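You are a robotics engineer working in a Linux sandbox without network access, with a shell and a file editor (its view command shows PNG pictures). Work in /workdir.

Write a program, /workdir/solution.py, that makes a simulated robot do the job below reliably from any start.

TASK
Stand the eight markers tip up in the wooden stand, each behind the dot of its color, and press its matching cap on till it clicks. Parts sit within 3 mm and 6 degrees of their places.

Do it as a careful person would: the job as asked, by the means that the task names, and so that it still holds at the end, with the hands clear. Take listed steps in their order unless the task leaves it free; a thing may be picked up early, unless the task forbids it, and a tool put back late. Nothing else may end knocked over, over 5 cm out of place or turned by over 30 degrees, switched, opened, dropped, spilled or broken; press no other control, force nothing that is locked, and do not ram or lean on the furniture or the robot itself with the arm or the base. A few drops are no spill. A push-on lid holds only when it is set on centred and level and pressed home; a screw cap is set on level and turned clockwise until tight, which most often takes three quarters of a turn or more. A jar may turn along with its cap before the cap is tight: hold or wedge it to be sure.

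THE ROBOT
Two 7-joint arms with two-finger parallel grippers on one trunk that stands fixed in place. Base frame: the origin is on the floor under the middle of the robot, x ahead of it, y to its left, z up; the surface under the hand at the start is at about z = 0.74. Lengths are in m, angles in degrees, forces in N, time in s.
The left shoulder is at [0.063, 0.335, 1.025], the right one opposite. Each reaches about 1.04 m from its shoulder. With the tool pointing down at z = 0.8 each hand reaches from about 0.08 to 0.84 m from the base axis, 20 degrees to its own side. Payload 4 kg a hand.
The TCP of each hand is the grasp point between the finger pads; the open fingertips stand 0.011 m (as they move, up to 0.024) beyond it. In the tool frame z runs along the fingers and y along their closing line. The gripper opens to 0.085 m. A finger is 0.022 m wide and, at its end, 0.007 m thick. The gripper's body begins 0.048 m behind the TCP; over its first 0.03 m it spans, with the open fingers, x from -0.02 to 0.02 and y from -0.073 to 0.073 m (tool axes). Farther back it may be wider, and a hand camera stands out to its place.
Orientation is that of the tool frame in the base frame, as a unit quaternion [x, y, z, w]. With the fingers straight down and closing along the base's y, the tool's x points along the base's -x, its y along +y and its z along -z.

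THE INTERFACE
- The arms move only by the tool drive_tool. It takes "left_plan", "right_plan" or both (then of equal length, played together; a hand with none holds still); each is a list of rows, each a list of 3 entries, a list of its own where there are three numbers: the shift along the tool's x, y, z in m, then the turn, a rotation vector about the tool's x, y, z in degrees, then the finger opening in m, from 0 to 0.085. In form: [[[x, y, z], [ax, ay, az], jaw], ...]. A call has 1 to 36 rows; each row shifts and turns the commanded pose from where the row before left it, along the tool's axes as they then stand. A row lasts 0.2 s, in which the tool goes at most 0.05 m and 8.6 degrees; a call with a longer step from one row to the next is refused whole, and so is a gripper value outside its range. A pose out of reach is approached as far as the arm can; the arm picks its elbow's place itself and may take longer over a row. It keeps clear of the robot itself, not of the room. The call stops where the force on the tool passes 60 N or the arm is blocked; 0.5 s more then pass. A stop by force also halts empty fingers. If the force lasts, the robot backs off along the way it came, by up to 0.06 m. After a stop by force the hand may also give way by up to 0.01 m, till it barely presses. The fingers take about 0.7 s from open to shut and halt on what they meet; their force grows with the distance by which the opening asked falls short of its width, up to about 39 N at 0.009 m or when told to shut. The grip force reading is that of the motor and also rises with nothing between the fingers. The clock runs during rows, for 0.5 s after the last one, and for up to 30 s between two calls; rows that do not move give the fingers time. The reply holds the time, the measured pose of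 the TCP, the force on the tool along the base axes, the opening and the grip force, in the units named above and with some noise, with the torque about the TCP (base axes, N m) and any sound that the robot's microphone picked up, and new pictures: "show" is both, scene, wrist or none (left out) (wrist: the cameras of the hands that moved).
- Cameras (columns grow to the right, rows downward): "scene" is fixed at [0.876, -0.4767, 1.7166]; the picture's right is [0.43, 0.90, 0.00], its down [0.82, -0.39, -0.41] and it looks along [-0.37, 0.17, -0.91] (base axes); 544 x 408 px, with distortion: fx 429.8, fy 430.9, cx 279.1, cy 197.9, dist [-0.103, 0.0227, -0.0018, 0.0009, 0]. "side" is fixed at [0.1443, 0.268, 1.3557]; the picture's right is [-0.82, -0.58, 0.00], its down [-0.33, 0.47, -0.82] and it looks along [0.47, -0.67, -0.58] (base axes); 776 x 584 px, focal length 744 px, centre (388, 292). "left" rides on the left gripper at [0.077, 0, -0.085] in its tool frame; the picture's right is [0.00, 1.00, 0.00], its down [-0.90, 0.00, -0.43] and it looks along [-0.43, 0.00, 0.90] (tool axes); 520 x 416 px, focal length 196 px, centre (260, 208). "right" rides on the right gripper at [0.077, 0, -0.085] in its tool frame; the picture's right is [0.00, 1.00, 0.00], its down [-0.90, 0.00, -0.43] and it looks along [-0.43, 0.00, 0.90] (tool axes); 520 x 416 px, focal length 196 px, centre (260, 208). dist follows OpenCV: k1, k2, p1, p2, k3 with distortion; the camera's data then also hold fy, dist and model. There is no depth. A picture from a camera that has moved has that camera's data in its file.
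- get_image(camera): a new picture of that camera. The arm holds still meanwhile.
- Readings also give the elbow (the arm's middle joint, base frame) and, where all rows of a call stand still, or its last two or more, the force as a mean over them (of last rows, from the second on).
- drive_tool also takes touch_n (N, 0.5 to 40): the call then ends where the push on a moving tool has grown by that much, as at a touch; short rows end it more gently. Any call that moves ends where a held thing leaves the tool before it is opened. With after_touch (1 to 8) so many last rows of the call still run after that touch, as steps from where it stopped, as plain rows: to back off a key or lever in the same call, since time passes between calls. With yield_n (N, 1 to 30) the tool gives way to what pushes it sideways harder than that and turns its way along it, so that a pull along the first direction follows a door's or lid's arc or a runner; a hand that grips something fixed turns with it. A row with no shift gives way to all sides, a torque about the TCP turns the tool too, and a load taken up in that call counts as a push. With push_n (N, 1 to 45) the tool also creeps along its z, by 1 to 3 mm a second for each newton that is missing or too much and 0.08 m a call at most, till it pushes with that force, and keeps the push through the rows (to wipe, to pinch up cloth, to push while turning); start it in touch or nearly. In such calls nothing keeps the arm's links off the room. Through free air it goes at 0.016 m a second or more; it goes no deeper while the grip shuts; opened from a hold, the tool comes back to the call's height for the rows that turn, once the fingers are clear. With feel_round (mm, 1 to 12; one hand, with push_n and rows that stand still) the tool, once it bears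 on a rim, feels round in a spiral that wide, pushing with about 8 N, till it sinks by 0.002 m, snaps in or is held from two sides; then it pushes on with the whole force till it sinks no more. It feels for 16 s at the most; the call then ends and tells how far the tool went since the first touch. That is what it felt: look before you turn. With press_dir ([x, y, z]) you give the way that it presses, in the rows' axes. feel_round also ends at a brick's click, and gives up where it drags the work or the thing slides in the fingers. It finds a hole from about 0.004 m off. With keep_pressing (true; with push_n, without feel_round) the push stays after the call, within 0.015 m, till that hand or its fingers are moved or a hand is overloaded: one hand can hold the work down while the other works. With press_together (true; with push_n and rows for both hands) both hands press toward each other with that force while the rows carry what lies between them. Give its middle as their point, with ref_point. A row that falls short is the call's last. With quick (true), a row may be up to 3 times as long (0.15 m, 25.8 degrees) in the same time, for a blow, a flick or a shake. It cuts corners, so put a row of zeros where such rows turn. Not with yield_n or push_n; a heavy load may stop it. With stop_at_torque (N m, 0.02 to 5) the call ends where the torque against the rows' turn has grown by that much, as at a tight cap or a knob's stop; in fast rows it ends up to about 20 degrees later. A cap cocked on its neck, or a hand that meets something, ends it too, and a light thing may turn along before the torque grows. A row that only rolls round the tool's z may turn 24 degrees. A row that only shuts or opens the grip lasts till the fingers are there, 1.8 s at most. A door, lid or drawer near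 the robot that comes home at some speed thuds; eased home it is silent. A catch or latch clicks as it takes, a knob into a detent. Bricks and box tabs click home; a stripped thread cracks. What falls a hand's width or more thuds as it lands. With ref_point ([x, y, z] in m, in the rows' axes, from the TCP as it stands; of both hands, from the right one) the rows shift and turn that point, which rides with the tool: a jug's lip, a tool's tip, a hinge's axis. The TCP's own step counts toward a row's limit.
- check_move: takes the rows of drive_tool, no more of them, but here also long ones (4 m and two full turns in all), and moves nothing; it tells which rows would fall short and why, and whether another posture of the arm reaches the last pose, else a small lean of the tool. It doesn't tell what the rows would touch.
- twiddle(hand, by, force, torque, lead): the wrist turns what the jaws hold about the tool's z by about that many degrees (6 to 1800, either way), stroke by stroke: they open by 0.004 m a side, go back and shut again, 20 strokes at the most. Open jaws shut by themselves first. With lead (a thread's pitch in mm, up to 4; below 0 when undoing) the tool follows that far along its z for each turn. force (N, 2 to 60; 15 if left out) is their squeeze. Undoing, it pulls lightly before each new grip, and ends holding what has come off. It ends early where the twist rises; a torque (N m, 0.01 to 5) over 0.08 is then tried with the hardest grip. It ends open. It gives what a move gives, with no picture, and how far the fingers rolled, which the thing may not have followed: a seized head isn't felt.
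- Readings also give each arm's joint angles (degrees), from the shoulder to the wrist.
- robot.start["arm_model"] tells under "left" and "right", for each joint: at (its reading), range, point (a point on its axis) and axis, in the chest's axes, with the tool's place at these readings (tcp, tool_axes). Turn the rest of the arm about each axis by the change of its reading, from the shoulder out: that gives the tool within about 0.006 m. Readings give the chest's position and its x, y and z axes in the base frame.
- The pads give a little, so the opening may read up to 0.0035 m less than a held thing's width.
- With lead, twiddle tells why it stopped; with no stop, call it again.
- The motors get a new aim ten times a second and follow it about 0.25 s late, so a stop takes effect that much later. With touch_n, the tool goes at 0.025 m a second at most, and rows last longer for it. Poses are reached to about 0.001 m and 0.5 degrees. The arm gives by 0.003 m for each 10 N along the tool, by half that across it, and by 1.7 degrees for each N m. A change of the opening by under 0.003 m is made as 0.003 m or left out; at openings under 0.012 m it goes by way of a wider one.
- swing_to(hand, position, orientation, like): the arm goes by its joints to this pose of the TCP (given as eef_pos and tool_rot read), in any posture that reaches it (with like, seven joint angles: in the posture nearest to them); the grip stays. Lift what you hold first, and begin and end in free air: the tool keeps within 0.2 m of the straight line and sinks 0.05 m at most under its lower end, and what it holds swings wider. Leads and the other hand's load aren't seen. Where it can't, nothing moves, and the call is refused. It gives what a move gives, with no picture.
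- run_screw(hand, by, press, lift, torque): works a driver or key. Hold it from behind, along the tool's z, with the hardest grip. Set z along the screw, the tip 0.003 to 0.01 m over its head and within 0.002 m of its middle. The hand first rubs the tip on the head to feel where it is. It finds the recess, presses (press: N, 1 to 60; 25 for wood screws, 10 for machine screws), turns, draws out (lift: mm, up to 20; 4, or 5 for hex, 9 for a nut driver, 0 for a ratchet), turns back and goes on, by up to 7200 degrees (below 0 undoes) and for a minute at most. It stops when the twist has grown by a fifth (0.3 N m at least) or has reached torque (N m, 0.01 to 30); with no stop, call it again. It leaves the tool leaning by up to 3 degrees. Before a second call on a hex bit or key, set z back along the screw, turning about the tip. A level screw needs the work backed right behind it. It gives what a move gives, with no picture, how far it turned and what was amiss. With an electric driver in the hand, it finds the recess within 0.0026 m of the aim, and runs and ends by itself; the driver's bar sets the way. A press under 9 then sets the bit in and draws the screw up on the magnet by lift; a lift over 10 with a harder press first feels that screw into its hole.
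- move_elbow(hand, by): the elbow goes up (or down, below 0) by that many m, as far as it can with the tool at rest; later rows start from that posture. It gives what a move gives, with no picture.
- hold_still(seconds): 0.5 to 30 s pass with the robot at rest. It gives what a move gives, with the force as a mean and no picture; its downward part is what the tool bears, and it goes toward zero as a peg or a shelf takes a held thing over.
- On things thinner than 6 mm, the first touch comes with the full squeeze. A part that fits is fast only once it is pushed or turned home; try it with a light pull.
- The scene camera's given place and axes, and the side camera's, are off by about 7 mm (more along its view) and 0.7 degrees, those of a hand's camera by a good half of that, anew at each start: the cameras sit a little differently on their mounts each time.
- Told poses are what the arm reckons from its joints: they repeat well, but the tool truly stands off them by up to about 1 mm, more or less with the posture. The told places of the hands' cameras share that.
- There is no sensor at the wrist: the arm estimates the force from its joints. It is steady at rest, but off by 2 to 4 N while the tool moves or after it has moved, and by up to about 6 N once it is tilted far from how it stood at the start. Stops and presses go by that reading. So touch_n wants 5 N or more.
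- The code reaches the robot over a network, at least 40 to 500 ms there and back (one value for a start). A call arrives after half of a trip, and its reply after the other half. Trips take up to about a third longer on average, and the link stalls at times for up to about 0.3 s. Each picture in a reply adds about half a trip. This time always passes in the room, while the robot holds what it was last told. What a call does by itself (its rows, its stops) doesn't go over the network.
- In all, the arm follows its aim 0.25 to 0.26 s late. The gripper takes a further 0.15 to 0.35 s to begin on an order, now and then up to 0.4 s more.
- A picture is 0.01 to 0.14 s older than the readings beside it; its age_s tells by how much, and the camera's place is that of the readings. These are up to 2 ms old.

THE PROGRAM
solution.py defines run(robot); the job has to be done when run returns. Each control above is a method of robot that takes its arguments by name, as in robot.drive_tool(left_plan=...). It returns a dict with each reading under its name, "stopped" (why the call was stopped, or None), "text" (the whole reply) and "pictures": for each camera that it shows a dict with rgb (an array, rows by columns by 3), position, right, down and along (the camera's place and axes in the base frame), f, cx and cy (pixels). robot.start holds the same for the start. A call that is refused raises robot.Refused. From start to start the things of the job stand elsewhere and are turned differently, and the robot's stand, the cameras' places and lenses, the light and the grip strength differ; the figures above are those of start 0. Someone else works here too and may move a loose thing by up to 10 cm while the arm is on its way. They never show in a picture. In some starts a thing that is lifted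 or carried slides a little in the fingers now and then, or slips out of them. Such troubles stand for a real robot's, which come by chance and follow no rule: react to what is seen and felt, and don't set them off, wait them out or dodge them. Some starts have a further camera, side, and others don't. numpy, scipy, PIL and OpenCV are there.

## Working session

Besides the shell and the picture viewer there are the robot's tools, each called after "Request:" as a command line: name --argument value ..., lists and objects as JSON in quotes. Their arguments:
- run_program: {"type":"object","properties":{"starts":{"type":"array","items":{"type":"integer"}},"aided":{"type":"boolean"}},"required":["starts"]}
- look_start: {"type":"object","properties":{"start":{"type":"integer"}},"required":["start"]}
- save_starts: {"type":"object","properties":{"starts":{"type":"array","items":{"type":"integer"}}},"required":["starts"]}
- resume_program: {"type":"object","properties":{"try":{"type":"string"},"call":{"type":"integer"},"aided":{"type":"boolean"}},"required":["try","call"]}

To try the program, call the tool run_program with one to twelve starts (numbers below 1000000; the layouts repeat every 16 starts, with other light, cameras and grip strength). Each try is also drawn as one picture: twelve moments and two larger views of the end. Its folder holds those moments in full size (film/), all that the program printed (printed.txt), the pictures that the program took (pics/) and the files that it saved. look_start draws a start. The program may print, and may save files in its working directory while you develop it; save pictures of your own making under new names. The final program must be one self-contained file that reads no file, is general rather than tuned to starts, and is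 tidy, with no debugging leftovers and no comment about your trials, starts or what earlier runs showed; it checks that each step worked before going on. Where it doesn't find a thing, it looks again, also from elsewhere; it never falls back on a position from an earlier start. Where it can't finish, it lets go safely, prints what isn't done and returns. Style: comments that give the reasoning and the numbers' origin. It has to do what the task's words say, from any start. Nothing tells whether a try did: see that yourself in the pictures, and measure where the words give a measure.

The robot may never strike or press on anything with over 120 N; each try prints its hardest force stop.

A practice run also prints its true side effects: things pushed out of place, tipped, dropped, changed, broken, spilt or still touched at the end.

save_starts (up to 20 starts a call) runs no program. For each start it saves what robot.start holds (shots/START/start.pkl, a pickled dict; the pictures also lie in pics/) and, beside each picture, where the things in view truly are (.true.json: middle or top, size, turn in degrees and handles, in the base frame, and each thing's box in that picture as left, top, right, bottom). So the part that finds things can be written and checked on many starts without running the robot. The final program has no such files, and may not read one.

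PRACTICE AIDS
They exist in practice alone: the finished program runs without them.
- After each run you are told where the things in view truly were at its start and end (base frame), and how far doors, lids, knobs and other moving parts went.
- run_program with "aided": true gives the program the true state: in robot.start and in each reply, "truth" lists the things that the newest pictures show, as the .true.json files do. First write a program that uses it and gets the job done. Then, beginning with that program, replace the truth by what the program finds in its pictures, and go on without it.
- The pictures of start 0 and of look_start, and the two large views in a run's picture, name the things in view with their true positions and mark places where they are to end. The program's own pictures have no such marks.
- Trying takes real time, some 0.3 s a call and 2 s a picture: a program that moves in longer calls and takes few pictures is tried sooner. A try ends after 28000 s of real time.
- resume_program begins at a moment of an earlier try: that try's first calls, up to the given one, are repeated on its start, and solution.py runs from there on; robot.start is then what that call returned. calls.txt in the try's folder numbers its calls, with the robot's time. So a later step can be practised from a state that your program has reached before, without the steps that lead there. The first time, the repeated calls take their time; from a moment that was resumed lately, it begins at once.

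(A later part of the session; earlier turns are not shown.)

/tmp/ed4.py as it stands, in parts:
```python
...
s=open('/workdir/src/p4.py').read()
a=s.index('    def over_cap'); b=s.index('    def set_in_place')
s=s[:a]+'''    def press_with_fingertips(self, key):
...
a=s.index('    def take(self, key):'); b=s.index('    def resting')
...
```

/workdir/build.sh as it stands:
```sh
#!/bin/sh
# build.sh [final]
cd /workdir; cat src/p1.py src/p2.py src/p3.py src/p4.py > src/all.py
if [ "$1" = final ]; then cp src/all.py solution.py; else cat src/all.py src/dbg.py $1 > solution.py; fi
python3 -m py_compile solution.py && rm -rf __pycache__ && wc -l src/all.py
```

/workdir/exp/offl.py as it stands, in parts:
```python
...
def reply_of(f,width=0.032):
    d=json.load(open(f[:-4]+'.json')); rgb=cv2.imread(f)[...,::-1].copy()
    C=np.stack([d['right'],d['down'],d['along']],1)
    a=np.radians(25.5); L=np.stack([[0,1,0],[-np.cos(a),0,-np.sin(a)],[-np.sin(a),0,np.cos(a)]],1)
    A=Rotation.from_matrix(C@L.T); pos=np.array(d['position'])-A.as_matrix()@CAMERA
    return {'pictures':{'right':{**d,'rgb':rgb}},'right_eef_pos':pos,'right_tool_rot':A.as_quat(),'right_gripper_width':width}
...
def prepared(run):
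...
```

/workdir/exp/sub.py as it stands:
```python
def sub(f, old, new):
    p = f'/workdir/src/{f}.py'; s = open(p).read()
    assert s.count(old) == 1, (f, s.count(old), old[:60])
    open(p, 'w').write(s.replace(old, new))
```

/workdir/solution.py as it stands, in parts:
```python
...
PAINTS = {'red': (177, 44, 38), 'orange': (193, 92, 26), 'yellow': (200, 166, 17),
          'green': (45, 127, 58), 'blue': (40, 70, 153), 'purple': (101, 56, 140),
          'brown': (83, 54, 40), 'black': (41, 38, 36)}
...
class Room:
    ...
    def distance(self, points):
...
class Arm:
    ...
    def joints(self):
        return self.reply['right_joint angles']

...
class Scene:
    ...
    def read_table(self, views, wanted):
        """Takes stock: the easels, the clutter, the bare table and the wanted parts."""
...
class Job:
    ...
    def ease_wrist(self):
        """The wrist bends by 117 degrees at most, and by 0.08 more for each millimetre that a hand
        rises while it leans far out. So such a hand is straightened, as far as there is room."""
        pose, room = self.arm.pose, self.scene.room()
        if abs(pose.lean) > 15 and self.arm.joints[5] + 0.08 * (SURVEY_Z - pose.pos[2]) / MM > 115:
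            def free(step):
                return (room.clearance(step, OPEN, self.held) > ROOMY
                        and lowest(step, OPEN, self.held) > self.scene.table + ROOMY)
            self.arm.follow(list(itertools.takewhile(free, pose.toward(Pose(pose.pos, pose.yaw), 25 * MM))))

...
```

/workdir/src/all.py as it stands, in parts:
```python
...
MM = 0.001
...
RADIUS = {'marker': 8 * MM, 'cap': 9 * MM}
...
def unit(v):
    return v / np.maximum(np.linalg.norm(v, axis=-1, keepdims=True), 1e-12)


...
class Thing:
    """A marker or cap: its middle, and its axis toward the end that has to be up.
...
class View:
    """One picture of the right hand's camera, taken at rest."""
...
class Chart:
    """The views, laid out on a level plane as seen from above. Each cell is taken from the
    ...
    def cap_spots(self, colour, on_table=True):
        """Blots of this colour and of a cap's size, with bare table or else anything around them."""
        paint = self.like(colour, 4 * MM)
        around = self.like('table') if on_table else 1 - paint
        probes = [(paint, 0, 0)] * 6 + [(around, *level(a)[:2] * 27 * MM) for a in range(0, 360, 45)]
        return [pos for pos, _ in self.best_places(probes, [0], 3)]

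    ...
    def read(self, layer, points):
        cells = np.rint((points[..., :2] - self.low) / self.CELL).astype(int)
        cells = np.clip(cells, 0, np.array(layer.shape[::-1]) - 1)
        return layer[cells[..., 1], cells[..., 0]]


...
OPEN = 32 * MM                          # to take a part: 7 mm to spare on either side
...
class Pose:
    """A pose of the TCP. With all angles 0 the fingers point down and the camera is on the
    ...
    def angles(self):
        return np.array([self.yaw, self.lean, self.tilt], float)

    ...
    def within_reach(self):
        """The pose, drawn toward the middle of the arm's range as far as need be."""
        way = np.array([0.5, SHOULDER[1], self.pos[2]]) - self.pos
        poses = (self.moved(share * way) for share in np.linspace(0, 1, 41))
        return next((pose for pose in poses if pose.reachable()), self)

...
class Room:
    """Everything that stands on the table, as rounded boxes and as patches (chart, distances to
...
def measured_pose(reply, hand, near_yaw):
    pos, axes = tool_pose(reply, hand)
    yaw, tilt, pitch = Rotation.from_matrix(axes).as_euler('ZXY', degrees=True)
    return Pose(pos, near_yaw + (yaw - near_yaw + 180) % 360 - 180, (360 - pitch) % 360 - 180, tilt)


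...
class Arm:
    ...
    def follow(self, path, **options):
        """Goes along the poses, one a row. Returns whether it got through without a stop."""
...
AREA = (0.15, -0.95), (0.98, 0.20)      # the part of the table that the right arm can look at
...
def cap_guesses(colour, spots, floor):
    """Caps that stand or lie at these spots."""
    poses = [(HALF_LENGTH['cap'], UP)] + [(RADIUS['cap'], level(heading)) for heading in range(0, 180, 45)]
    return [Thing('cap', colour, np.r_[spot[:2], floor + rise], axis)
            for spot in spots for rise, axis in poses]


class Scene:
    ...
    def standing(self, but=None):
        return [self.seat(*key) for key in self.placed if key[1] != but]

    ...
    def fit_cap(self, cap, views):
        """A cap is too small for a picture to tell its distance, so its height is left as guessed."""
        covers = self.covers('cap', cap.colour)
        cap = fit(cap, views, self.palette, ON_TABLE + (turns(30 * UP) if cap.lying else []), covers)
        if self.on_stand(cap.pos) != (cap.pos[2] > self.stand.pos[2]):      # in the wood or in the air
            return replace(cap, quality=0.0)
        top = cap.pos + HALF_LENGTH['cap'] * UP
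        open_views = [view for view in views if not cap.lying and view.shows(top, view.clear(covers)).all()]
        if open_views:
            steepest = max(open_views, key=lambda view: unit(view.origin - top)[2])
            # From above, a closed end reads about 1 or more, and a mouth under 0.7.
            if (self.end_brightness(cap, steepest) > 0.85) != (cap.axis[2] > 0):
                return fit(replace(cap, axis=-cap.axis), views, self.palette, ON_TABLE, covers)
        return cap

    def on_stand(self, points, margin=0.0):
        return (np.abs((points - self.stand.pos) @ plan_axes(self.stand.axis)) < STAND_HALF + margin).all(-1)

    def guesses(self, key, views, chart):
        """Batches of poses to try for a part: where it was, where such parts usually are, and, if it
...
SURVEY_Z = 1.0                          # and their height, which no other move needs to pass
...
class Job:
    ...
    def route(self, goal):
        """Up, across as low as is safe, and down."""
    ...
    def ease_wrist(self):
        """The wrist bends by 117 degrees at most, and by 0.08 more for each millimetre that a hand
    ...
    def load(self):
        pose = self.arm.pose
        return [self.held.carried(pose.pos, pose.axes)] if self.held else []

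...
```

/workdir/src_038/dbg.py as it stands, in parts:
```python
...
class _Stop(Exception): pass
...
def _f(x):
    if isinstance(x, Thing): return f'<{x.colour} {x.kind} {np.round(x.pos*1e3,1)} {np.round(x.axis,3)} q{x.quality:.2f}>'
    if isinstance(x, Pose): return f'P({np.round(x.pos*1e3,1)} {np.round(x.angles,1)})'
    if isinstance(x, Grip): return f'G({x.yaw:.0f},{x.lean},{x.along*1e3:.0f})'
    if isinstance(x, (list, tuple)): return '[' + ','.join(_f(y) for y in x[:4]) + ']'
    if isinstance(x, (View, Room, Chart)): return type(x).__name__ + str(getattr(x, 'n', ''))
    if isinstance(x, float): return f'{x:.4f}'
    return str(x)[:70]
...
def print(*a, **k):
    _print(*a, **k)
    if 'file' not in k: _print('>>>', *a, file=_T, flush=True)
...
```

View /workdir/v/b.png

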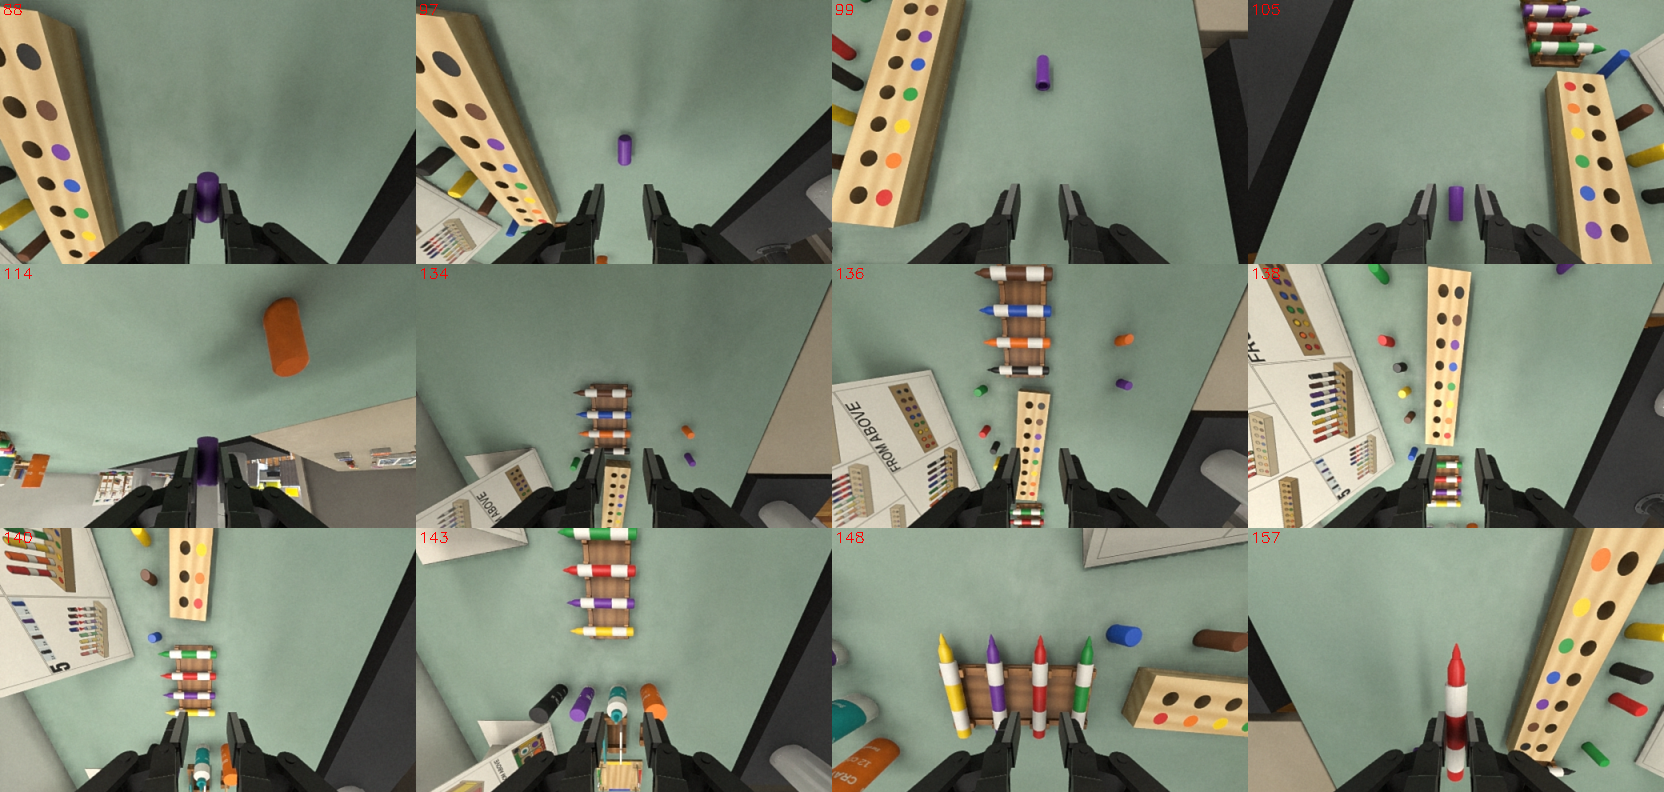

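```bash
cd /workdir && python - <<'E'
exec(open('/workdir/exp/offl.py').read())
P,sc,mount,views=prepared('039_start402')
def allfits(views,cols=('black','brown')):
    chart=Chart(views,sc.palette,sc.table+18*MM,AREA,sc.standing())
    for c in cols:
        print(c,[ (s[:2]*1e3).round() for s in chart.cap_spots(c)])
        fits=[sc.fit_cap(g,views) for g in cap_guesses(c,chart.cap_spots(c),sc.table)]
        for f in sorted(fits,key=lambda f:-f.quality)[:5]: print('   ',(f.pos*1e3).round(),f.axis.round(1),round(f.quality,2))
allfits(views)
print('second survey'); allfits([View(reply_of(P[n]),mount) for n in (134,136,138,140,143)])
for n in list(P)[-32:]:
    r=reply_of(P[n]); p=measured_pose(r,'right',90); print(n,(p.pos*1e3).round(),p.angles.round(),end=' | ')
E
```

```text
black [array([ 654., -386.]), array([692., 112.]), array([ 640., -564.])]
    [ 659. -385.  758.] [0. 0. 1.] 0.72
    [699. 123. 748.] [0.1 1.  0. ] 0.56
    [702. 112. 758.] [0. 0. 1.] 0.52
    [ 665. -375.  748.] [0.5 0.9 0. ] 0.46
    [ 657. -374.  748.] [-0.1  1.   0. ] 0.44
brown [array([ 648., -280.]), array([ 642., -706.]), array([ 540., -710.])]
    [ 652. -282.  758.] [0. 0. 1.] 0.65
    [ 551. -714.  758.] [0. 0. 1.] 0.42
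    [ 547. -715.  748.] [1. 0. 0.] 0.36
    [ 544. -714.  748.] [1. 0. 0.] 0.32
    [ 644. -276.  748.] [ 0.8 -0.6  0. ] 0.3
second survey
black [array([ 654., -386.]), array([694., 112.]), array([ 640., -564.])]
    [ 659. -385.  758.] [0. 0. 1.] 0.76
    [700. 124. 748.] [0.1 1.  0. ] 0.58
    [707. 116. 748.] [0.8 0.6 0. ] 0.51
    [ 664. -375.  748.] [0.4 0.9 0. ] 0.49
    [ 657. -374.  748.] [-0.1  1.   0. ] 0.45
brown [array([ 648., -278.]), array([ 642., -706.]), array([ 540., -708.])]
    [ 652. -282.  758.] [0. 0. 1.] 0.63
    [ 547. -714.  748.] [1. 0. 0.] 0.51
    [ 659. -274.  748.] [0.7 0.7 0. ] 0.39
    [ 658. -274.  748.] [0.6 0.8 0. ] 0.38
    [ 644. -276.  748.] [ 0.8 -0.6  0. ] 0.32
546 [ 670. -521.  914.] [75. -0.  0.] | 548 [ 671. -523.  836.] [75. -0.  0.] | 556 [ 585. -353.  942.] [60.  0. -0.] | 558 [ 585. -352.  920.] [60. -1.  0.] | 568 [ 585. -351.  934.] [60. -0.  0.] | 572 [ 653. -185.  914.] [75. -0. -0.] | 574 [ 654. -186.  837.] [75.  0.  0.] | 583 [ 580. -388.  942.] [60.  0. -0.] | 585 [ 582. -387.  919.] [60. -0.  0.] | 597 [ 581. -387.  934.] [60. -0.  0.] | 600 [ 379. -537.  913.] [75.  0. -0.] | 602 [ 379. -539.  837.] [75.  0. -0.] | 612 [ 580. -425.  941.] [60.  0.  0.] | 614 [ 578. -424.  919.] [60. -0. -0.] | 623 [ 579. -424.  934.] [60.  0.  0.] | 628 [ 634. -644.  998.] [90.  0. -0.] | 630 [ 658. -515.  999.] [90.  0. -0.] | 632 [ 659. -329.  999.] [90.  0.  0.] | 634 [ 658. -145.  999.] [90. -0. -0.] | 636 [634. -15. 999.] [90. -0.  0.] | 639 [ 653. -285.  914.] [150.  10.  -0.] | 641 [ 654. -285.  836.] [150.  10.   0.] | 649 [ 575. -462.  942.] [75. 10.  0.] | 651 [ 574. -464.  918.] [75. 10. -0.] | 661 [ 574. -463.  935.] [75. 10. -1.] | 664 [ 658. -386.  913.] [135.   0.   0.] | 666 [ 658. -387.  837.] [135.   0.  -0.] | 674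 [ 572. -495.  942.] [60.  0. -0.] | 676 [ 572. -496.  920.] [60. -1.  0.] | 688 [ 571. -496.  935.] [60. -1.  0.] | 690 [ 551. -440.  947.] [-0. 10.  0.] | 692 [ 550. -300.  947.] [ 0. 10.  0.] | 
```

```bash
cd /workdir && python - <<'E'
exec(open('/workdir/exp/offl.py').read())
P,sc,mount,views=prepared('039_start402')
def allfits(views,c='brown'):
    key=('cap',c); keep=sc.loose.pop(key)
    for i,b in enumerate(sc.guesses(key,views,None)):
        fits=[sc.fit_cap(g,views) for g in b]
        for f in sorted(fits,key=lambda f:-f.quality)[:4]: print('   ',i,(f.pos*1e3).round(),f.axis.round(1),round(f.quality,2))
    sc.loose[key]=keep
allfits(views)
print('second survey'); allfits([View(reply_of(P[n]),mount) for n in (134,136,138,140,143)])
E
```

```text
    0 [ 652. -282.  758.] [0. 0. 1.] 0.65
    0 [ 551. -714.  758.] [0. 0. 1.] 0.42
    0 [ 547. -715.  748.] [1. 0. 0.] 0.36
    0 [ 544. -714.  748.] [1. 0. 0.] 0.32
    1 [ 652. -282.  758.] [0. 0. 1.] 0.65
    1 [ 644. -276.  748.] [ 0.8 -0.6  0. ] 0.3
    1 [ 644. -276.  748.] [-0.8  0.6  0. ] 0.29
    1 [ 647. -291.  748.] [0.5 0.9 0. ] 0.28
second survey
    0 [ 652. -282.  758.] [0. 0. 1.] 0.63
    0 [ 547. -714.  748.] [1. 0. 0.] 0.51
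    0 [ 659. -274.  748.] [0.7 0.7 0. ] 0.39
    0 [ 658. -274.  748.] [0.6 0.8 0. ] 0.38
    1 [ 652. -282.  758.] [0. 0. 1.] 0.63
    1 [ 644. -276.  748.] [ 0.8 -0.6  0. ] 0.32
    1 [ 647. -291.  748.] [0.5 0.9 0. ] 0.31
    1 [ 645. -275.  748.] [-0.7  0.7  0. ] 0.26
```

```bash
cd /workdir && cp solution.py /workdir/exp/final_039.py && rm -f final_candidate_039.txt && cp -r src src_039 && ./build.sh && echo built debug
```

```text
1643 src/all.py
built debug
```

```bash
cd /workdir && cat build.sh && echo '_MAX = 130' > /tmp/short_tail.py && ./build.sh /tmp/short_tail.py && tail -3 solution.py
```

```text
#!/bin/sh
# build.sh [final]
cd /workdir; cat src/p1.py src/p2.py src/p3.py src/p4.py > src/all.py
if [ "$1" = final ]; then cp src/all.py solution.py; else cat src/all.py src/dbg.py $1 > solution.py; fi
python3 -m py_compile solution.py && rm -rf __pycache__ && wc -l src/all.py
1643 src/all.py
    finally:
        pickle.dump(_LOG, open('log.pkl', 'wb')); print('calls', _N, 'real', round(time.time() - t0), 'cpu', round(time.process_time()))
_MAX = 130
```

Request:
resume_program --try "039_start402" --call 1

```text
start 402: the program ran to its end; ended at 290 s after 131 calls; force stops 0; side effects: marker red is still touched; picture: runs/040_start402/film.png
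truly, at the start (base frame, m): marker stand middle [0.574, -0.372, 0.756], turned -95.0 degrees; red marker middle [0.593, -0.108, 0.76], turned -90.0 degrees; orange marker middle [0.593, -0.611, 0.76], turned -90.0 degrees; yellow marker middle [0.593, -0.014, 0.76], turned -90.0 degrees; green marker middle [0.593, -0.155, 0.76], turned -90.0 degrees; blue marker middle [0.593, -0.658, 0.76], turned -90.0 degrees; purple marker middle [0.593, -0.061, 0.76], turned -90.0 degrees; brown marker middle [0.593, -0.705, 0.76], turned -90.0 degrees; black marker middle [0.593, -0.564, 0.76], turned -90.0 degrees; red marker cap middle [0.676, -0.43, 0.759], turned -93.0 degrees; orange marker cap middle [0.659, -0.232, 0.749], turned -33.0 degrees; yellow marker cap middle [0.655, -0.338, 0.759], turned -98.0 degrees; green marker cap middle [0.671, -0.524, 0.759], turned -84.0 degrees; blue marker cap middle [0.655, -0.187, 0.759], turned -92.0 degrees; purple marker cap middle [0.652, -0.474, 0.749], turned -116.0 degrees; brown marker cap middle [0.651, -0.283, 0.759], turned -91.0 degrees
truly, at the end (base frame, m): marker stand middle [0.574, -0.372, 0.756], turned -95.0 degrees; red marker middle [0.591, -0.246, 0.863], turned -55.0 degrees; orange marker middle [0.593, -0.611, 0.76], turned -90.0 degrees; yellow marker middle [0.593, -0.014, 0.76], turned -90.0 degrees; green marker middle [0.593, -0.155, 0.76], turned -90.0 degrees; blue marker middle [0.593, -0.658, 0.76], turned -90.0 degrees; purple marker middle [0.593, -0.061, 0.76], turned -90.0 degrees; brown marker middle [0.593, -0.705, 0.76], turned -90.0 degrees; black marker middle [0.593, -0.564, 0.76], turned -90.0 degrees; red marker cap middle [0.676, -0.43, 0.759], turned -93.0 degrees;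 orange marker cap middle [0.399, -0.62, 0.759], turned -57.0 degrees; yellow marker cap middle [0.655, -0.338, 0.759], turned -98.0 degrees; green marker cap middle [0.671, -0.524, 0.759], turned -84.0 degrees; blue marker cap middle [0.655, -0.187, 0.759], turned -92.0 degrees; purple marker cap middle [0.379, -0.542, 0.759], turned -31.0 degrees; brown marker cap middle [0.651, -0.283, 0.759], turned -91.0 degrees
CALL LIMIT
calls [131, 26] real 257 cpu 19
```

```bash
cd /workdir && grep -n "brown\|black\|boxed" runs/040_start402/trace.txt | cut -c1-220 | head -30; md5sum exp/final_039.py
```

```text
19:   find -> <brown marker [ 594.4 -704.7  759.1] [1.    0.002 0.013] q0.85>  [View1,View2,View3,View4][marker,brown]
20:   find -> <black marker [ 594.  -563.6  760.5] [ 1.    -0.001  0.014] q0.83>  [View1,View2,View3,View4][marker,black]
41:   find -> <brown cap [ 652.4 -282.2  758.2] [0. 0. 1.] q0.65>  [View1,View2,View3,View4][cap,brown]
45:   find -> <black cap [ 659.2 -384.9  758.2] [0. 0. 1.] q0.86>  [View1,View2,View3,View4][cap,black]
46:   read_table -> None [(array([ 0.7166, -0.142 ,  0.7392]), array([ 0.7826, -0.558 ,  0.7392]))] table 0.7391615448321279 mount [-0.0021 -0.0006 -0.0012 -0.0046  0.003  -0.0133] ['black', 'brown', 'purple', 'blue', 'g
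47:   boxed_in <red cap [ 677.5 -429.   758.2] [0. 0. 1.] q0.91> -> False 
82:   boxed_in <orange cap [ 399.8 -620.7  758.2] [ 0.002 -0.002  1.   ] q0.89> -> False 
83:   boxed_in <yellow cap [ 655.9 -337.3  758.2] [0. 0. 1.] q0.84> -> False 
84:   boxed_in <green cap [ 672.9 -522.8  758.2] [0. 0. 1.] q0.91> -> False 
85:   boxed_in <blue cap [ 655.  -186.3  758.2] [0. 0. 1.] q0.87> -> False 
120:   boxed_in <purple cap [ 380.1 -541.2  758.2] [-0.005 -0.001  1.   ] q0.77> -> False 
121:   boxed_in <brown cap [ 652.4 -282.2  758.2] [0. 0. 1.] q0.65> -> False 
122:   boxed_in <black cap [ 659.2 -384.9  758.2] [0. 0. 1.] q0.86> -> False 
ab2d8633d4aba79352485c46fd45d395  exp/final_039.py
```

```bash
cd /workdir && cp exp/final_039.py solution.py && cat > exp/pert.py <<'E'
exec(open('/workdir/exp/offl.py').read())
seed=int(sys.argv[1]); rng=np.random.default_rng(seed)
P,sc,mount,views=prepared('039_start402')
keys=[(k,c) for k in ('marker','cap') for c in PAINTS]
j=Job.__new__(Job); j.scene=sc; j.setbacks=0; j.dice=np.random.default_rng(0); j.oriented=set(); j.held=None; j.tried=[]
j.arm=type('A',(),{'yaw':90})()
t0=sc.table
for it in range(4):
    m=mount+rng.normal(size=6)*np.r_[[1e-4]*3,[3e-4]*3]; sc.table=t0+rng.normal()*1e-4
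    vs=[View(reply_of(P[n],0.032+rng.normal()*5e-4),m) for n in list(P)[:5]]
    sc.loose={}; sc.strangers=[]; sc.racks=[]
    sc.read_table(vs,keys)
    b=sc.loose.get(('cap','brown')); k=sc.loose.get(('cap','black'))
    room=sc.room(but=('cap','brown'))
    print(seed,it,len(sc.loose),'brown',b and ((b.pos*1e3).round(),b.axis.round(1),round(b.quality,2)),'black',k and ((k.pos*1e3).round(),round(k.quality,2)),'dist',b and round(room.distance(b.pos[None])*1e3,1),flush=True)
E
nproc; for s in 1 2 3 4; do python exp/pert.py $s & done; wait
```

```text
2
3 0 16 brown (array([ 559., -714.,  758.]), array([0., 0., 1.]), 0.67) black (array([ 659., -385.,  758.]), 0.72) dist 0.8
1 0 16 brown (array([ 560., -714.,  748.]), array([1., 0., 0.]), 0.7) black (array([ 659., -384.,  758.]), 0.72) dist 5.8
4 0 16 brown (array([ 559., -714.,  758.]), array([0., 0., 1.]), 0.67) black (array([ 660., -385.,  758.]), 0.72) dist 0.8
2 0 16 brown (array([ 652., -282.,  758.]), array([0., 0., 1.]), 0.64) black (array([ 659., -385.,  758.]), 0.73) dist 37.2
3 1 16 brown (array([ 652., -282.,  758.]), array([0., 0., 1.]), 0.65) black (array([ 659., -385.,  758.]), 0.72) dist 37.5
1 1 16 brown (array([ 560., -714.,  748.]), array([1., 0., 0.]), 0.71) black (array([ 660., -385.,  758.]), 0.72) dist 5.8
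4 1 16 brown (array([ 652., -283.,  758.]), array([0., 0., 1.]), 0.65) black (array([ 660., -385.,  758.]), 0.73) dist 37.6
2 1 16 brown (array([ 652., -282.,  758.]), array([0., 0., 1.]), 0.63) black (array([ 659., -385.,  758.]), 0.71) dist 37.5
3 2 16 brown (array([ 652., -282.,  758.]), array([0., 0., 1.]), 0.64) black (array([ 660., -385.,  758.]), 0.72) dist 37.6
1 2 16 brown (array([ 653., -282.,  759.]), array([0., 0., 1.]), 0.62) black (array([ 660., -385.,  759.]), 0.72) dist 37.7
2 2 16 brown (array([ 653., -282.,  758.]), array([0., 0., 1.]), 0.63) black (array([ 660., -384.,  758.]), 0.72) dist 37.7
4 2 16 brown (array([ 652., -282.,  758.]), array([0., 0., 1.]), 0.65) black (array([ 659., -385.,  758.]), 0.71) dist 37.3
1 3 16 brown (array([ 652., -282.,  758.]), array([0., 0., 1.]), 0.64) black (array([ 660., -385.,  758.]), 0.71) dist 37.7
3 3 16 brown (array([ 653., -282.,  758.]), array([0., 0., 1.]), 0.66) black (array([ 660., -384.,  758.]), 0.73) dist 37.7
4 3 16 brown (array([ 652., -282.,  758.]), array([0., 0., 1.]), 0.66) black (array([ 659., -385.,  758.]), 0.73) dist 37.3
2 3 16 brown (array([ 559., -713.,  758.]), array([0., 0., 1.]), 0.67) black (array([ 659., -385.,  758.]), 0.73) dist 0.7
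```

```bash
cd /workdir && ls shots | tr '\n' ' '; echo; python - <<'E'
import json,glob
f=sorted(glob.glob('/workdir/shots/2/**/*.true.json',recursive=True)); print(f)
d=json.load(open(f[0])); print(type(d)); print(str(d)[:700])
E
cat > exp/falsefit.py <<'E'
exec(open('/workdir/exp/offl.py').read())
rng=np.random.default_rng(0); out=[]
for run in sys.argv[2:]:
    P,sc,mount,views=prepared(run); t0=sc.table
    for it in range(3):
        m=mount+rng.normal(size=6)*np.r_[[1e-4]*3,[3e-4]*3]; sc.table=t0+rng.normal()*1e-4
        vs=[View(reply_of(P[n]),m) for n in list(P)[:5]]
        chart=Chart(vs,sc.palette,sc.table+18*MM,AREA)
        racks=Room(sc.table,[],[],sc.racks); foreign=Room(sc.table,[],sc.sheets,sc.strangers)
        for c in ('brown','black','orange'):
            key=('cap',c); keep=sc.loose.pop(key,None)
            for i,b in enumerate(sc.guesses(key,vs,chart)):
                for g in b:
                    f=sc.fit_cap(g,vs)
                    if f.quality>0.45:
                        mk=Room(sc.table,[t for k,t in sc.loose.items() if k[0]=='marker'],[],[])
                        out.append((run,it,c,i,f.pos,f.axis,f.quality,racks.distance(f.pos[None]*[1,1,0]),foreign.distance(g.pos[None]),mk.distance(f.pos[None]),bool(sc.on_stand(f.pos))))
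            if keep: sc.loose[key]=keep
    pickle.dump(out,open(sys.argv[1],'wb'))
E
(OMP_NUM_THREADS=1 timeout 560 python exp/falsefit.py /tmp/ff1.pkl $(cd runs; ls -d 039_start40[0-5] 038_start30* 038_start31[01]) &
OMP_NUM_THREADS=1 timeout 560 python exp/falsefit.py /tmp/ff2.pkl $(cd runs; ls -d 039_start40[6-9] 039_start41* 038_start31[248] 038_start3[23]*) & wait); echo done
```

```text
0 1 10 11 12 13 14 15 2 3 4 5 6 7 8 9 
['/workdir/shots/2/pics/000_left.true.json', '/workdir/shots/2/pics/000_right.true.json', '/workdir/shots/2/pics/000_scene.true.json', '/workdir/shots/2/pics/000_side.true.json']
<class 'dict'>
{'time_s': 0.0, 'things': [{'name': 'marker stand', 'centre': [0.574, -0.372, 0.756], 'size': [0.304, 0.064, 0.032], 'yaw': -95.0, 'tilt': 0, 'foot_top_z': [0.74, 0.772], 'box': [0, 150, 159, 196]}, {'name': 'red marker', 'centre': [0.593, -0.108, 0.76], 'size': [0.016, 0.016, 0.122], 'yaw': -90.0, 'tilt': 90, 'foot_top_z': [0.752, 0.768], 'box': [199, 152, 212, 208]}, {'name': 'orange marker', 'centre': [0.593, -0.611, 0.76], 'size': [0.016, 0.016, 0.122], 'yaw': -90.0, 'tilt': 90, 'foot_top_z': [0.752, 0.768]}, {'name': 'yellow marker', 'centre': [0.593, -0.014, 0.76], 'size': [0.016, 0.016, 0.122], 'yaw': -90.0, 'tilt': 90, 'foot_top_z': [0.752, 0.768], 'box': [247, 152, 256, 209]}, {'nam
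done
```

```bash
cd /workdir && python - <<'E'
import pickle,numpy as np,collections
np.set_printoptions(suppress=True,linewidth=200)
o=pickle.load(open('/tmp/ff1.pkl','rb'))+pickle.load(open('/tmp/ff2.pkl','rb'))
by=collections.defaultdict(list)
for r in o: by[r[0],r[2]].append(r)
for c in ('brown','black','orange'):
    print(c)
    for (run,cc),rs in by.items():
        if cc!=c: continue
        # the fit that wins most often over the variations
        tops=[max([r for r in rs if r[1]==it and r[8]>0],key=lambda r:r[6]) for it in range(3)]
        ref=np.median([t[4] for t in tops],axis=0)
        tq=[max([r[6] for r in rs if r[1]==it and np.linalg.norm((r[4]-ref)[:2])<0.02],default=0) for it in range(3)]
        fl=[r for r in rs if np.linalg.norm((r[4]-ref)[:2])>=0.02 and r[8]>0]
        f=max(fl,key=lambda r:r[6],default=None)
        rk=min(r[7] for r in rs if np.linalg.norm((r[4]-ref)[:2])<0.005)
        if c!='orange' or (f and f[6]>.55): print(' ',run[-3:],(ref[:2]*1e3).round(),np.round(tq,2),f'rack {rk*1e3:.0f}','| false',f and f'{f[6]:.2f} b{f[3]} {(f[4]*1e3).round()} rack {f[7]*1e3:.0f} marker {f[9]*1e3:.0f} stand {f[10]}')
E
```

```text
brown
  305 [ 726. -319.] [0.91 0.92 0.91] rack 189 | false 0.51 b0 [ 547. -715.  758.] rack 0 marker 1 stand False
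  306 [ 651. -283.] [0.97 0.96 0.97] rack 119 | false 0.69 b0 [ 558. -714.  749.] rack 8 marker 6 stand False
  309 [ 719. -378.] [0.98 0.98 0.98] rack 172 | false None
  310 [ 704. -340.] [0.89 0.89 0.89] rack 187 | false 0.57 b0 [ 546. -714.  759.] rack 0 marker 1 stand False
  311 [ 711. -344.] [0.89 0.9  0.88] rack 195 | false None
  400 [ 682. -242.] [0.85 0.85 0.85] rack 97 | false None
  401 [ 725. -318.] [0.9  0.91 0.93] rack 184 | false None
  402 [ 652. -282.] [0.64 0.65 0.66] rack 119 | false 0.48 b0 [ 551. -714.  758.] rack 8 marker 1 stand False
  403 [ 731. -400.] [0.96 0.96 0.95] rack 214 | false 0.51 b0 [ 547. -753.  749.] rack 0 marker 4 stand False
  404 [ 648. -237.] [0.86 0.83 0.84] rack 74 | false None
  405 [ 719. -378.] [0.94 0.94 0.95] rack 172 | false None
  312 [ 638. -281.] [0.98 0.99 0.99] rack 114 | false 0.50 b0 [ 550. -713.  760.] rack 8 marker 1 stand False
  314 [ 697. -282.] [0.98 0.98 0.98] rack 139 | false 0.48 b0 [ 550. -713.  759.] rack 8 marker 0 stand False
  318 [ 675. -299.] [0.94 0.96 0.96] rack 141 | false 0.53 b0 [ 547. -714.  759.] rack 0 marker 0 stand False
  326 [ 704. -339.] [0.92 0.93 0.92] rack 187 | false 0.66 b0 [ 549. -713.  759.] rack 0 marker 1 stand False
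  330 [ 697. -283.] [0.87 0.87 0.88] rack 145 | false 0.56 b0 [ 557. -714.  758.] rack 8 marker 1 stand False
  406 [ 705. -340.] [0.95 0.95 0.96] rack 189 | false 0.59 b0 [ 549. -713.  759.] rack 6 marker -0 stand False
  407 [ 711. -344.] [0.96 0.96 0.96] rack 195 | false 0.62 b0 [ 615. -714.  758.] rack 0 marker 0 stand False
  408 [ 638. -282.] [0.76 0.76 0.78] rack 116 | false None
  409 [ 709. -368.] [0.94 0.94 0.94] rack 160 | false None
  410 [ 696. -283.] [0.96 0.96 0.96] rack 136 | false 0.58 b0 [ 556. -714.  759.] rack 8 marker 1 stand False
  411 [ 641. -296.] [0.98 0.95 0.97] rack 131 | false 0.52 b0 [ 546. -712.  759.] rack 6 marker -0 stand False
black
  305 [ 697. -405.] [0.97 0.97 0.97] rack 173 | false None
  306 [ 657. -385.] [0.97 0.96 0.97] rack 172 | false None
  309 [ 791. -293.] [0.89 0.93 0.92] rack 163 | false None
  310 [ 642. -289.] [0.69 0.69 0.68] rack 125 | false None
  311 [ 626. -346.] [0.69 0.71 0.69] rack 178 | false None
  400 [ 650. -421.] [0.75 0.75 0.75] rack 152 | false None
  401 [ 696. -405.] [0.89 0.89 0.89] rack 175 | false None
  402 [ 660. -385.] [0.71 0.71 0.71] rack 186 | false None
  403 [ 641. -390.] [0.97 0.97 0.97] rack 177 | false 0.45 b1 [ 621. -728.  759.] rack 3 marker 12 stand False
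  404 [ 681. -442.] [0.97 0.96 0.97] rack 134 | false None
  405 [ 791. -293.] [0.97 0.97 0.97] rack 148 | false None
  312 [ 621. -439.] [0.97 0.97 0.97] rack 110 | false None
  314 [ 633. -373.] [0.63 0.62 0.63] rack 185 | false 0.53 b0 [ 635. -570.  749.] rack 16 marker 6 stand False
  318 [ 691. -394.] [0.97 0.96 0.97] rack 184 | false None
  326 [ 642. -288.] [0.94 0.94 0.95] rack 124 | false None
  330 [ 633. -374.] [0.63 0.63 0.63] rack 187 | false None
  406 [ 643. -289.] [0.81 0.8  0.81] rack 125 | false None
  407 [ 626. -346.] [0.79 0.79 0.8 ] rack 178 | false None
  408 [ 620. -439.] [0.83 0.83 0.83] rack 119 | false 0.54 b0 [ 629. -569.  759.] rack 10 marker -2 stand False
  409 [ 716. -416.] [0.96 0.95 0.96] rack 208 | false None
  410 [ 625. -376.] [0.6  0.61 0.65] rack 183 | false 0.50 b0 [ 628. -570.  759.] rack 10 marker -3 stand False
  411 [ 654. -395.] [0.78 0.79 0.78] rack 177 | false None
orange
```

```bash
cd /workdir && python - <<'E'
exec(open('/workdir/exp/sub.py').read())
sub('p3','''        if self.on_stand(cap.pos) != (cap.pos[2] > self.stand.pos[2]):      # in the wood or in the air
            return replace(cap, quality=0.0)
''','''        if not self.has_room(cap):
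            return replace(cap, quality=0.0)
''')
sub('p3','''    def on_stand(self, points, margin=0.0):
''','''    def has_room(self, cap):
        """Whether a cap can be there at all: not in the stand's wood, in the air beside it, or inside
        its own marker, where the dark rack that shows beside the marker can pass for half a cap."""
        marker = self.loose.get(('marker', cap.colour))
        if marker and Room(self.table, [marker], [], []).distance(cap.pos[None]) < RADIUS['cap'] - 1.5 * MM:
            return False
        return self.on_stand(cap.pos) == (cap.pos[2] > self.stand.pos[2])

    def on_stand(self, points, margin=0.0):
''')
E
./build.sh >/dev/null; for s in 1 2 3 4; do OMP_NUM_THREADS=1 python exp/pert.py $s & done | cut -c1-90; wait
cat > /tmp/short_tail.py <<'E'
def _work(self):
    sc = self.scene; a = self.arm; a.jaw = OPEN; a.yaw = 135
    sc.table = 0.7393; sc.stand = Thing('stand', 'wood', np.array([0.575, -0.372, 0.771]), unit(np.array([0.996, -0.088, 0])))
    sc.sheets = [(np.array([0.717, -0.142, 0.739]), np.array([0.783, -0.558, 0.739]))]
    print(_f(a.pose), a.joints)
    self.ease_wrist(); print('eased', _f(a.pose), a.joints)
    goal = Pose(np.array([0.66, -0.70, SURVEY_Z]), 90).within_reach(); print('goal', _f(goal))
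    for _ in range(2):
        path = self.route(goal); print([_f(p) for p in path])
        a.follow(path); print(_f(a.pose), a.joints, a.reply['text'][:420])
    raise _Stop()
Job.work = _work
E
./build.sh /tmp/short_tail.py
```

```text
2 0 16 brown (array([ 652., -282.,  758.]), array([0., 0., 1.]), 0.64) black (array([ 659.
4 0 16 brown (array([ 653., -282.,  758.]), array([0., 0., 1.]), 0.63) black (array([ 660.
3 0 16 brown (array([ 652., -282.,  758.]), array([0., 0., 1.]), 0.65) black (array([ 659.
1 0 16 brown (array([ 652., -282.,  758.]), array([0., 0., 1.]), 0.65) black (array([ 659.
4 1 16 brown (array([ 652., -283.,  758.]), array([0., 0., 1.]), 0.65) black (array([ 660.
2 1 16 brown (array([ 652., -282.,  758.]), array([0., 0., 1.]), 0.63) black (array([ 659.
1 1 16 brown (array([ 652., -282.,  758.]), array([0., 0., 1.]), 0.65) black (array([ 660.
3 1 16 brown (array([ 652., -282.,  758.]), array([0., 0., 1.]), 0.65) black (array([ 659.
3 2 16 brown (array([ 652., -282.,  758.]), array([0., 0., 1.]), 0.64) black (array([ 660.
2 2 16 brown (array([ 653., -282.,  758.]), array([0., 0., 1.]), 0.63) black (array([ 660.
1 2 16 brown (array([ 653., -282.,  759.]), array([0., 0., 1.]), 0.62) black (array([ 660.
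4 2 16 brown (array([ 652., -282.,  758.]), array([0., 0., 1.]), 0.65) black (array([ 659.
2 3 16 brown (array([ 652., -282.,  758.]), array([0., 0., 1.]), 0.65) black (array([ 659.
3 3 16 brown (array([ 653., -282.,  758.]), array([0., 0., 1.]), 0.66) black (array([ 660.
4 3 16 brown (array([ 652., -282.,  758.]), array([0., 0., 1.]), 0.66) black (array([ 659.
1 3 16 brown (array([ 652., -282.,  758.]), array([0., 0., 1.]), 0.64) black (array([ 660.
1651 src/all.py
```

Request:
resume_program --try "039_start402" --call 100

```text
start 402: the program ran to its end; ended at 237 s after 2 calls; force stops 0; side effects: none; picture: runs/041_start402/film.png
truly, at the start (base frame, m): marker stand middle [0.574, -0.372, 0.756], turned -95.0 degrees; red marker middle [0.593, -0.108, 0.76], turned -90.0 degrees; orange marker middle [0.593, -0.611, 0.76], turned -90.0 degrees; yellow marker middle [0.593, -0.014, 0.76], turned -90.0 degrees; green marker middle [0.593, -0.155, 0.76], turned -90.0 degrees; blue marker middle [0.593, -0.658, 0.76], turned -90.0 degrees; purple marker middle [0.593, -0.061, 0.76], turned -90.0 degrees; brown marker middle [0.593, -0.705, 0.76], turned -90.0 degrees; black marker middle [0.593, -0.564, 0.76], turned -90.0 degrees; red marker cap middle [0.676, -0.43, 0.759], turned -93.0 degrees; orange marker cap middle [0.659, -0.232, 0.749], turned -33.0 degrees; yellow marker cap middle [0.655, -0.338, 0.759], turned -98.0 degrees; green marker cap middle [0.671, -0.524, 0.759], turned -84.0 degrees; blue marker cap middle [0.655, -0.187, 0.759], turned -92.0 degrees; purple marker cap middle [0.652, -0.474, 0.749], turned -116.0 degrees; brown marker cap middle [0.651, -0.283, 0.759], turned -91.0 degrees
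truly, at the end (base frame, m): marker stand middle [0.574, -0.372, 0.756], turned -95.0 degrees; red marker middle [0.593, -0.108, 0.76], turned -90.0 degrees; orange marker middle [0.593, -0.611, 0.76], turned -90.0 degrees; yellow marker middle [0.593, -0.014, 0.76], turned -90.0 degrees; green marker middle [0.593, -0.155, 0.76], turned -90.0 degrees; blue marker middle [0.593, -0.658, 0.76], turned -90.0 degrees; purple marker middle [0.593, -0.061, 0.76], turned -90.0 degrees; brown marker middle [0.593, -0.705, 0.76], turned -90.0 degrees; black marker middle [0.593, -0.564, 0.76], turned -90.0 degrees; red marker cap middle [0.676, -0.43, 0.759], turned -93.0 degrees; orange marker cap middle [0.399, -0.618, 0.759], turned -73.0 degrees; yellow marker cap middle [0.655, -0.338, 0.759], turned -98.0 degrees; green marker cap middle [0.671, -0.524, 0.759], turned -84.0 degrees; blue marker cap middle [0.655, -0.187, 0.759], turned -92.0 degrees; purple marker cap middle [0.379, -0.539, 0.759], turned -31.0 degrees; brown marker cap middle [0.651, -0.283, 0.759], turned -91.0 degrees
4.9   6.7  -0. ])', 'P([ 391.5 -551.  1000. ] [134.9   0.    0. ])', 'P([ 426.4 -564.5 1000. ] [128.5   0.    0. ])', 'P([ 461.4 -577.9 1000. ] [122.1   0.    0. ])', 'P([ 496.3 -591.4 1000. ] [115.7   0.    0. ])', 'P([ 531.2 -604.9 1000. ] [109.2   0.    0. ])', 'P([ 566.1 -618.3 1000. ] [102.8   0.    0. ])', 'P([ 601.1 -631.8 1000. ] [96.4  0.   0. ])', 'P([ 636.  -645.2 1000. ] [90.  0.  0.])', 'P([ 636.  -645.2 1000. ] [90.  0.  0.])', 'P([ 636.  -645.2 1000. ] [90.  0.  0.])', 'P([ 636.  -645.2 1000. ] [90.  0.  0.])']
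P([ 391.4 -551.3  982.6] [134.9  46.6  -0. ]) [-44.1, 51.0, -14.5, 58.1, 0.5, 117.4, -14.9] time_s: 235.6
left_eef_pos: [0.36, 0.5503, 1.0998]
left_tool_rot: [-0.707, 0.707, 0.0, -0.002]
left_contact_force: [0.8, 0.4, 0.4]
left_moment: [0.02, 0.09, 0.09]
left_gripper_width: 0.0851
left_grasp_force: 0.1
left_joint angles: [-18.4, 8.2, 21.5, 88.1, -3.0, 84.6, 130.0]
left_elbow: [0.117, 0.3551, 1.4408]
right_eef_pos: [0.3914, -0.5513, 0.9826]
right_tool_rot: [0.848, -0.352, -0.365, -0.152]
right_contact_force:
['P([ 391.4 -551.3 1000. ] [134.9  46.6  -0. ])', 'P([ 391.4 -551.3 1000. ] [134.9  46.6  -0. ])', 'P([ 391.4 -551.3 1000. ] [134.9  39.9  -0. ])', 'P([ 391.4 -551.3 1000. ] [134.9  33.3  -0. ])', 'P([ 391.4 -551.3 1000. ] [134.9  26.6  -0. ])', 'P([ 391.4 -551.3 1000. ] [134.9  20.   -0. ])', 'P([ 391.4 -551.3 1000. ] [134.9  13.3  -0. ])', 'P([ 391.4 -551.3 1000. ] [134.9   6.7  -0. ])', 'P([ 391.4 -551.3 1000. ] [134.9   0.    0. ])', 'P([ 426.3 -564.7 1000. ] [128.5   0.    0. ])', 'P([ 461.3 -578.1 1000. ] [122.1   0.    0. ])', 'P([ 496.2 -591.6 1000. ] [115.7   0.    0. ])', 'P([ 531.2 -605.  1000. ] [109.2   0.    0. ])', 'P([ 566.1 -618.4 1000. ] [102.8   0.    0. ])', 'P([ 601.1 -631.8 1000. ] [96.4  0.   0. ])', 'P([ 636.  -645.2 1000. ] [90.  0.  0.])', 'P([ 636.  -645.2 1000. ] [90.  0.  0.])', 'P([ 636.  -645.2 1000. ] [90.  0.  0.])', 'P([ 636.  -645.2 1000. ] [90.  0.  0.])']
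P([ 391.5 -551.2  984.3] [135.   46.5  -0.1]) [-44.9, 51.1, -16.5, 57.9, 1.3, 117.6, -15.9] time_s: 236.6
left_eef_pos: [0.3599, 0.5503, 1.0999]
left_tool_rot: [-0.707, 0.707, 0.0, -0.002]
left_contact_force: [0.9, 0.2, 0.4]
left_moment: [0.05, 0.11, 0.08]
left_gripper_width: 0.0851
left_grasp_force: 0.0
left_joint angles: [-18.4, 8.2, 21.5, 88.1, -3.0, 84.6, 130.0]
left_elbow: [0.117, 0.3551, 1.4408]
right_eef_pos: [0.3915, -0.5512, 0.9843]
right_tool_rot: [0.849, -0.351, -0.364, -0.152]
right_contact_forc
CALL LIMIT
calls [2, 0] real 3 cpu 1
```

```bash
cd /workdir && head -3 runs/041_start402/printed.txt | cut -c1-200; python - <<'E'
import pickle,glob,numpy as np
from scipy.spatial.transform import Rotation
# J6 of leaning hands against height, from the logs: what the wrist has in reserve
exec(open('/workdir/src/all.py').read())
rows=[]
for f in sorted(glob.glob('runs/038_*/log.pkl')):
    log=[e for n,k,e in pickle.load(open(f,'rb')) if 'right_joint angles' in e]
    for a,b in zip(log,log[1:]):
        p,q=measured_pose(a,'right',90),measured_pose(b,'right',90)
        dz=q.pos[2]-p.pos[2]
        if abs(p.lean)>15 and abs(p.angles-q.angles).max()<2 and np.linalg.norm((p.pos-q.pos)[:2])<0.05 and dz>0.025 and b['right_joint angles'][5]>85:
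            rows.append((b['right_joint angles'][5],(b['right_joint angles'][5]-a['right_joint angles'][5])/dz*1e-3,q.pos[2],q.lean))
rows=np.array(rows); print(len(rows)); print(np.percentile(rows[:,0],[0,25,50,75,90,100]).round(),np.percentile(rows[:,1],[0,25,50,75,90,100]).round(3))
print(rows[np.argsort(-rows[:,0])][:12].round(3))
E
```

```text
P([ 391.5 -551.   825.5] [134.9  46.7  -0.3]) [-37.9, 61.4, 0.2, 65.5, -5.5, 99.6, -5.4]
eased P([ 391.5 -551.   825.5] [134.9  46.7  -0.3]) [-37.9, 61.4, 0.2, 65.5, -5.5, 99.6, -5.4]
goal P([ 636.  -645.2 1000. ] [90.  0.  0.])
84
[ 85.  92.  94.  95. 101. 116.] [0.025 0.039 0.047 0.074 0.085 0.11 ]
[[1.1560e+02 7.3000e-02 8.2900e-01 4.6035e+01]
 [1.1260e+02 7.8000e-02 8.2500e-01 4.6083e+01]
 [1.0590e+02 8.0000e-02 8.2800e-01 4.4950e+01]
 [1.0560e+02 8.3000e-02 8.2900e-01 4.4966e+01]
 [1.0520e+02 7.4000e-02 8.2700e-01 4.4822e+01]
 [1.0450e+02 8.5000e-02 8.2800e-01 4.4724e+01]
 [1.0230e+02 8.0000e-02 8.2800e-01 4.4696e+01]
 [1.0190e+02 7.3000e-02 8.2600e-01 4.5152e+01]
 [1.0150e+02 8.5000e-02 8.2900e-01 4.6451e+01]
 [1.0130e+02 8.6000e-02 8.3000e-01 4.5547e+01]
 [1.0090e+02 7.5000e-02 8.2700e-01 4.5227e+01]
 [1.0030e+02 7.7000e-02 8.2800e-01 4.3512e+01]]
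```

```bash
cd /workdir && python - <<'E'
exec(open('/workdir/exp/sub.py').read())
sub('p4','''The wrist bends by 117 degrees at most, and by 0.08 more for each millimetre that a hand
        rises while it leans far out.''','''The wrist bends by 117 degrees at most, and by up to 0.12 more for each millimetre that a
        hand rises while it leans far out.''')
sub('p4','self.arm.joints[5] + 0.08 *','self.arm.joints[5] + 0.12 *')
E
./build.sh final && diff exp/final_039.py solution.py; awk 'length>110' solution.py | wc -l; md5sum solution.py; cp solution.py exp/final_042.py
```

```text
1651 src/all.py
934c934
<         if self.on_stand(cap.pos) != (cap.pos[2] > self.stand.pos[2]):      # in the wood or in the air
---
>         if not self.has_room(cap):
944a945,952
>     def has_room(self, cap):
>         """Whether a cap can be there at all: not in the stand's wood, in the air beside it, or inside
>         its own marker, where the dark rack that shows beside the marker can pass for half a cap."""
>         marker = self.loose.get(('marker', cap.colour))
>         if marker and Room(self.table, [marker], [], []).distance(cap.pos[None]) < RADIUS['cap'] - 1.5 * MM:
>             return False
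>         return self.on_stand(cap.pos) == (cap.pos[2] > self.stand.pos[2])
> 
1116,1117c1124,1125
<         """The wrist bends by 117 degrees at most, and by 0.08 more for each millimetre that a hand
<         rises while it leans far out. So such a hand is straightened, as far as there is room."""
---
>         """The wrist bends by 117 degrees at most, and by up to 0.12 more for each millimetre that a
>         hand rises while it leans far out. So such a hand is straightened, as far as there is room."""
1119c1127
<         if abs(pose.lean) > 15 and self.arm.joints[5] + 0.08 * (SURVEY_Z - pose.pos[2]) / MM > 115:
---
>         if abs(pose.lean) > 15 and self.arm.joints[5] + 0.12 * (SURVEY_Z - pose.pos[2]) / MM > 115:
0
fc673270eeb0513c31cc783fde0abfa7  solution.py
```

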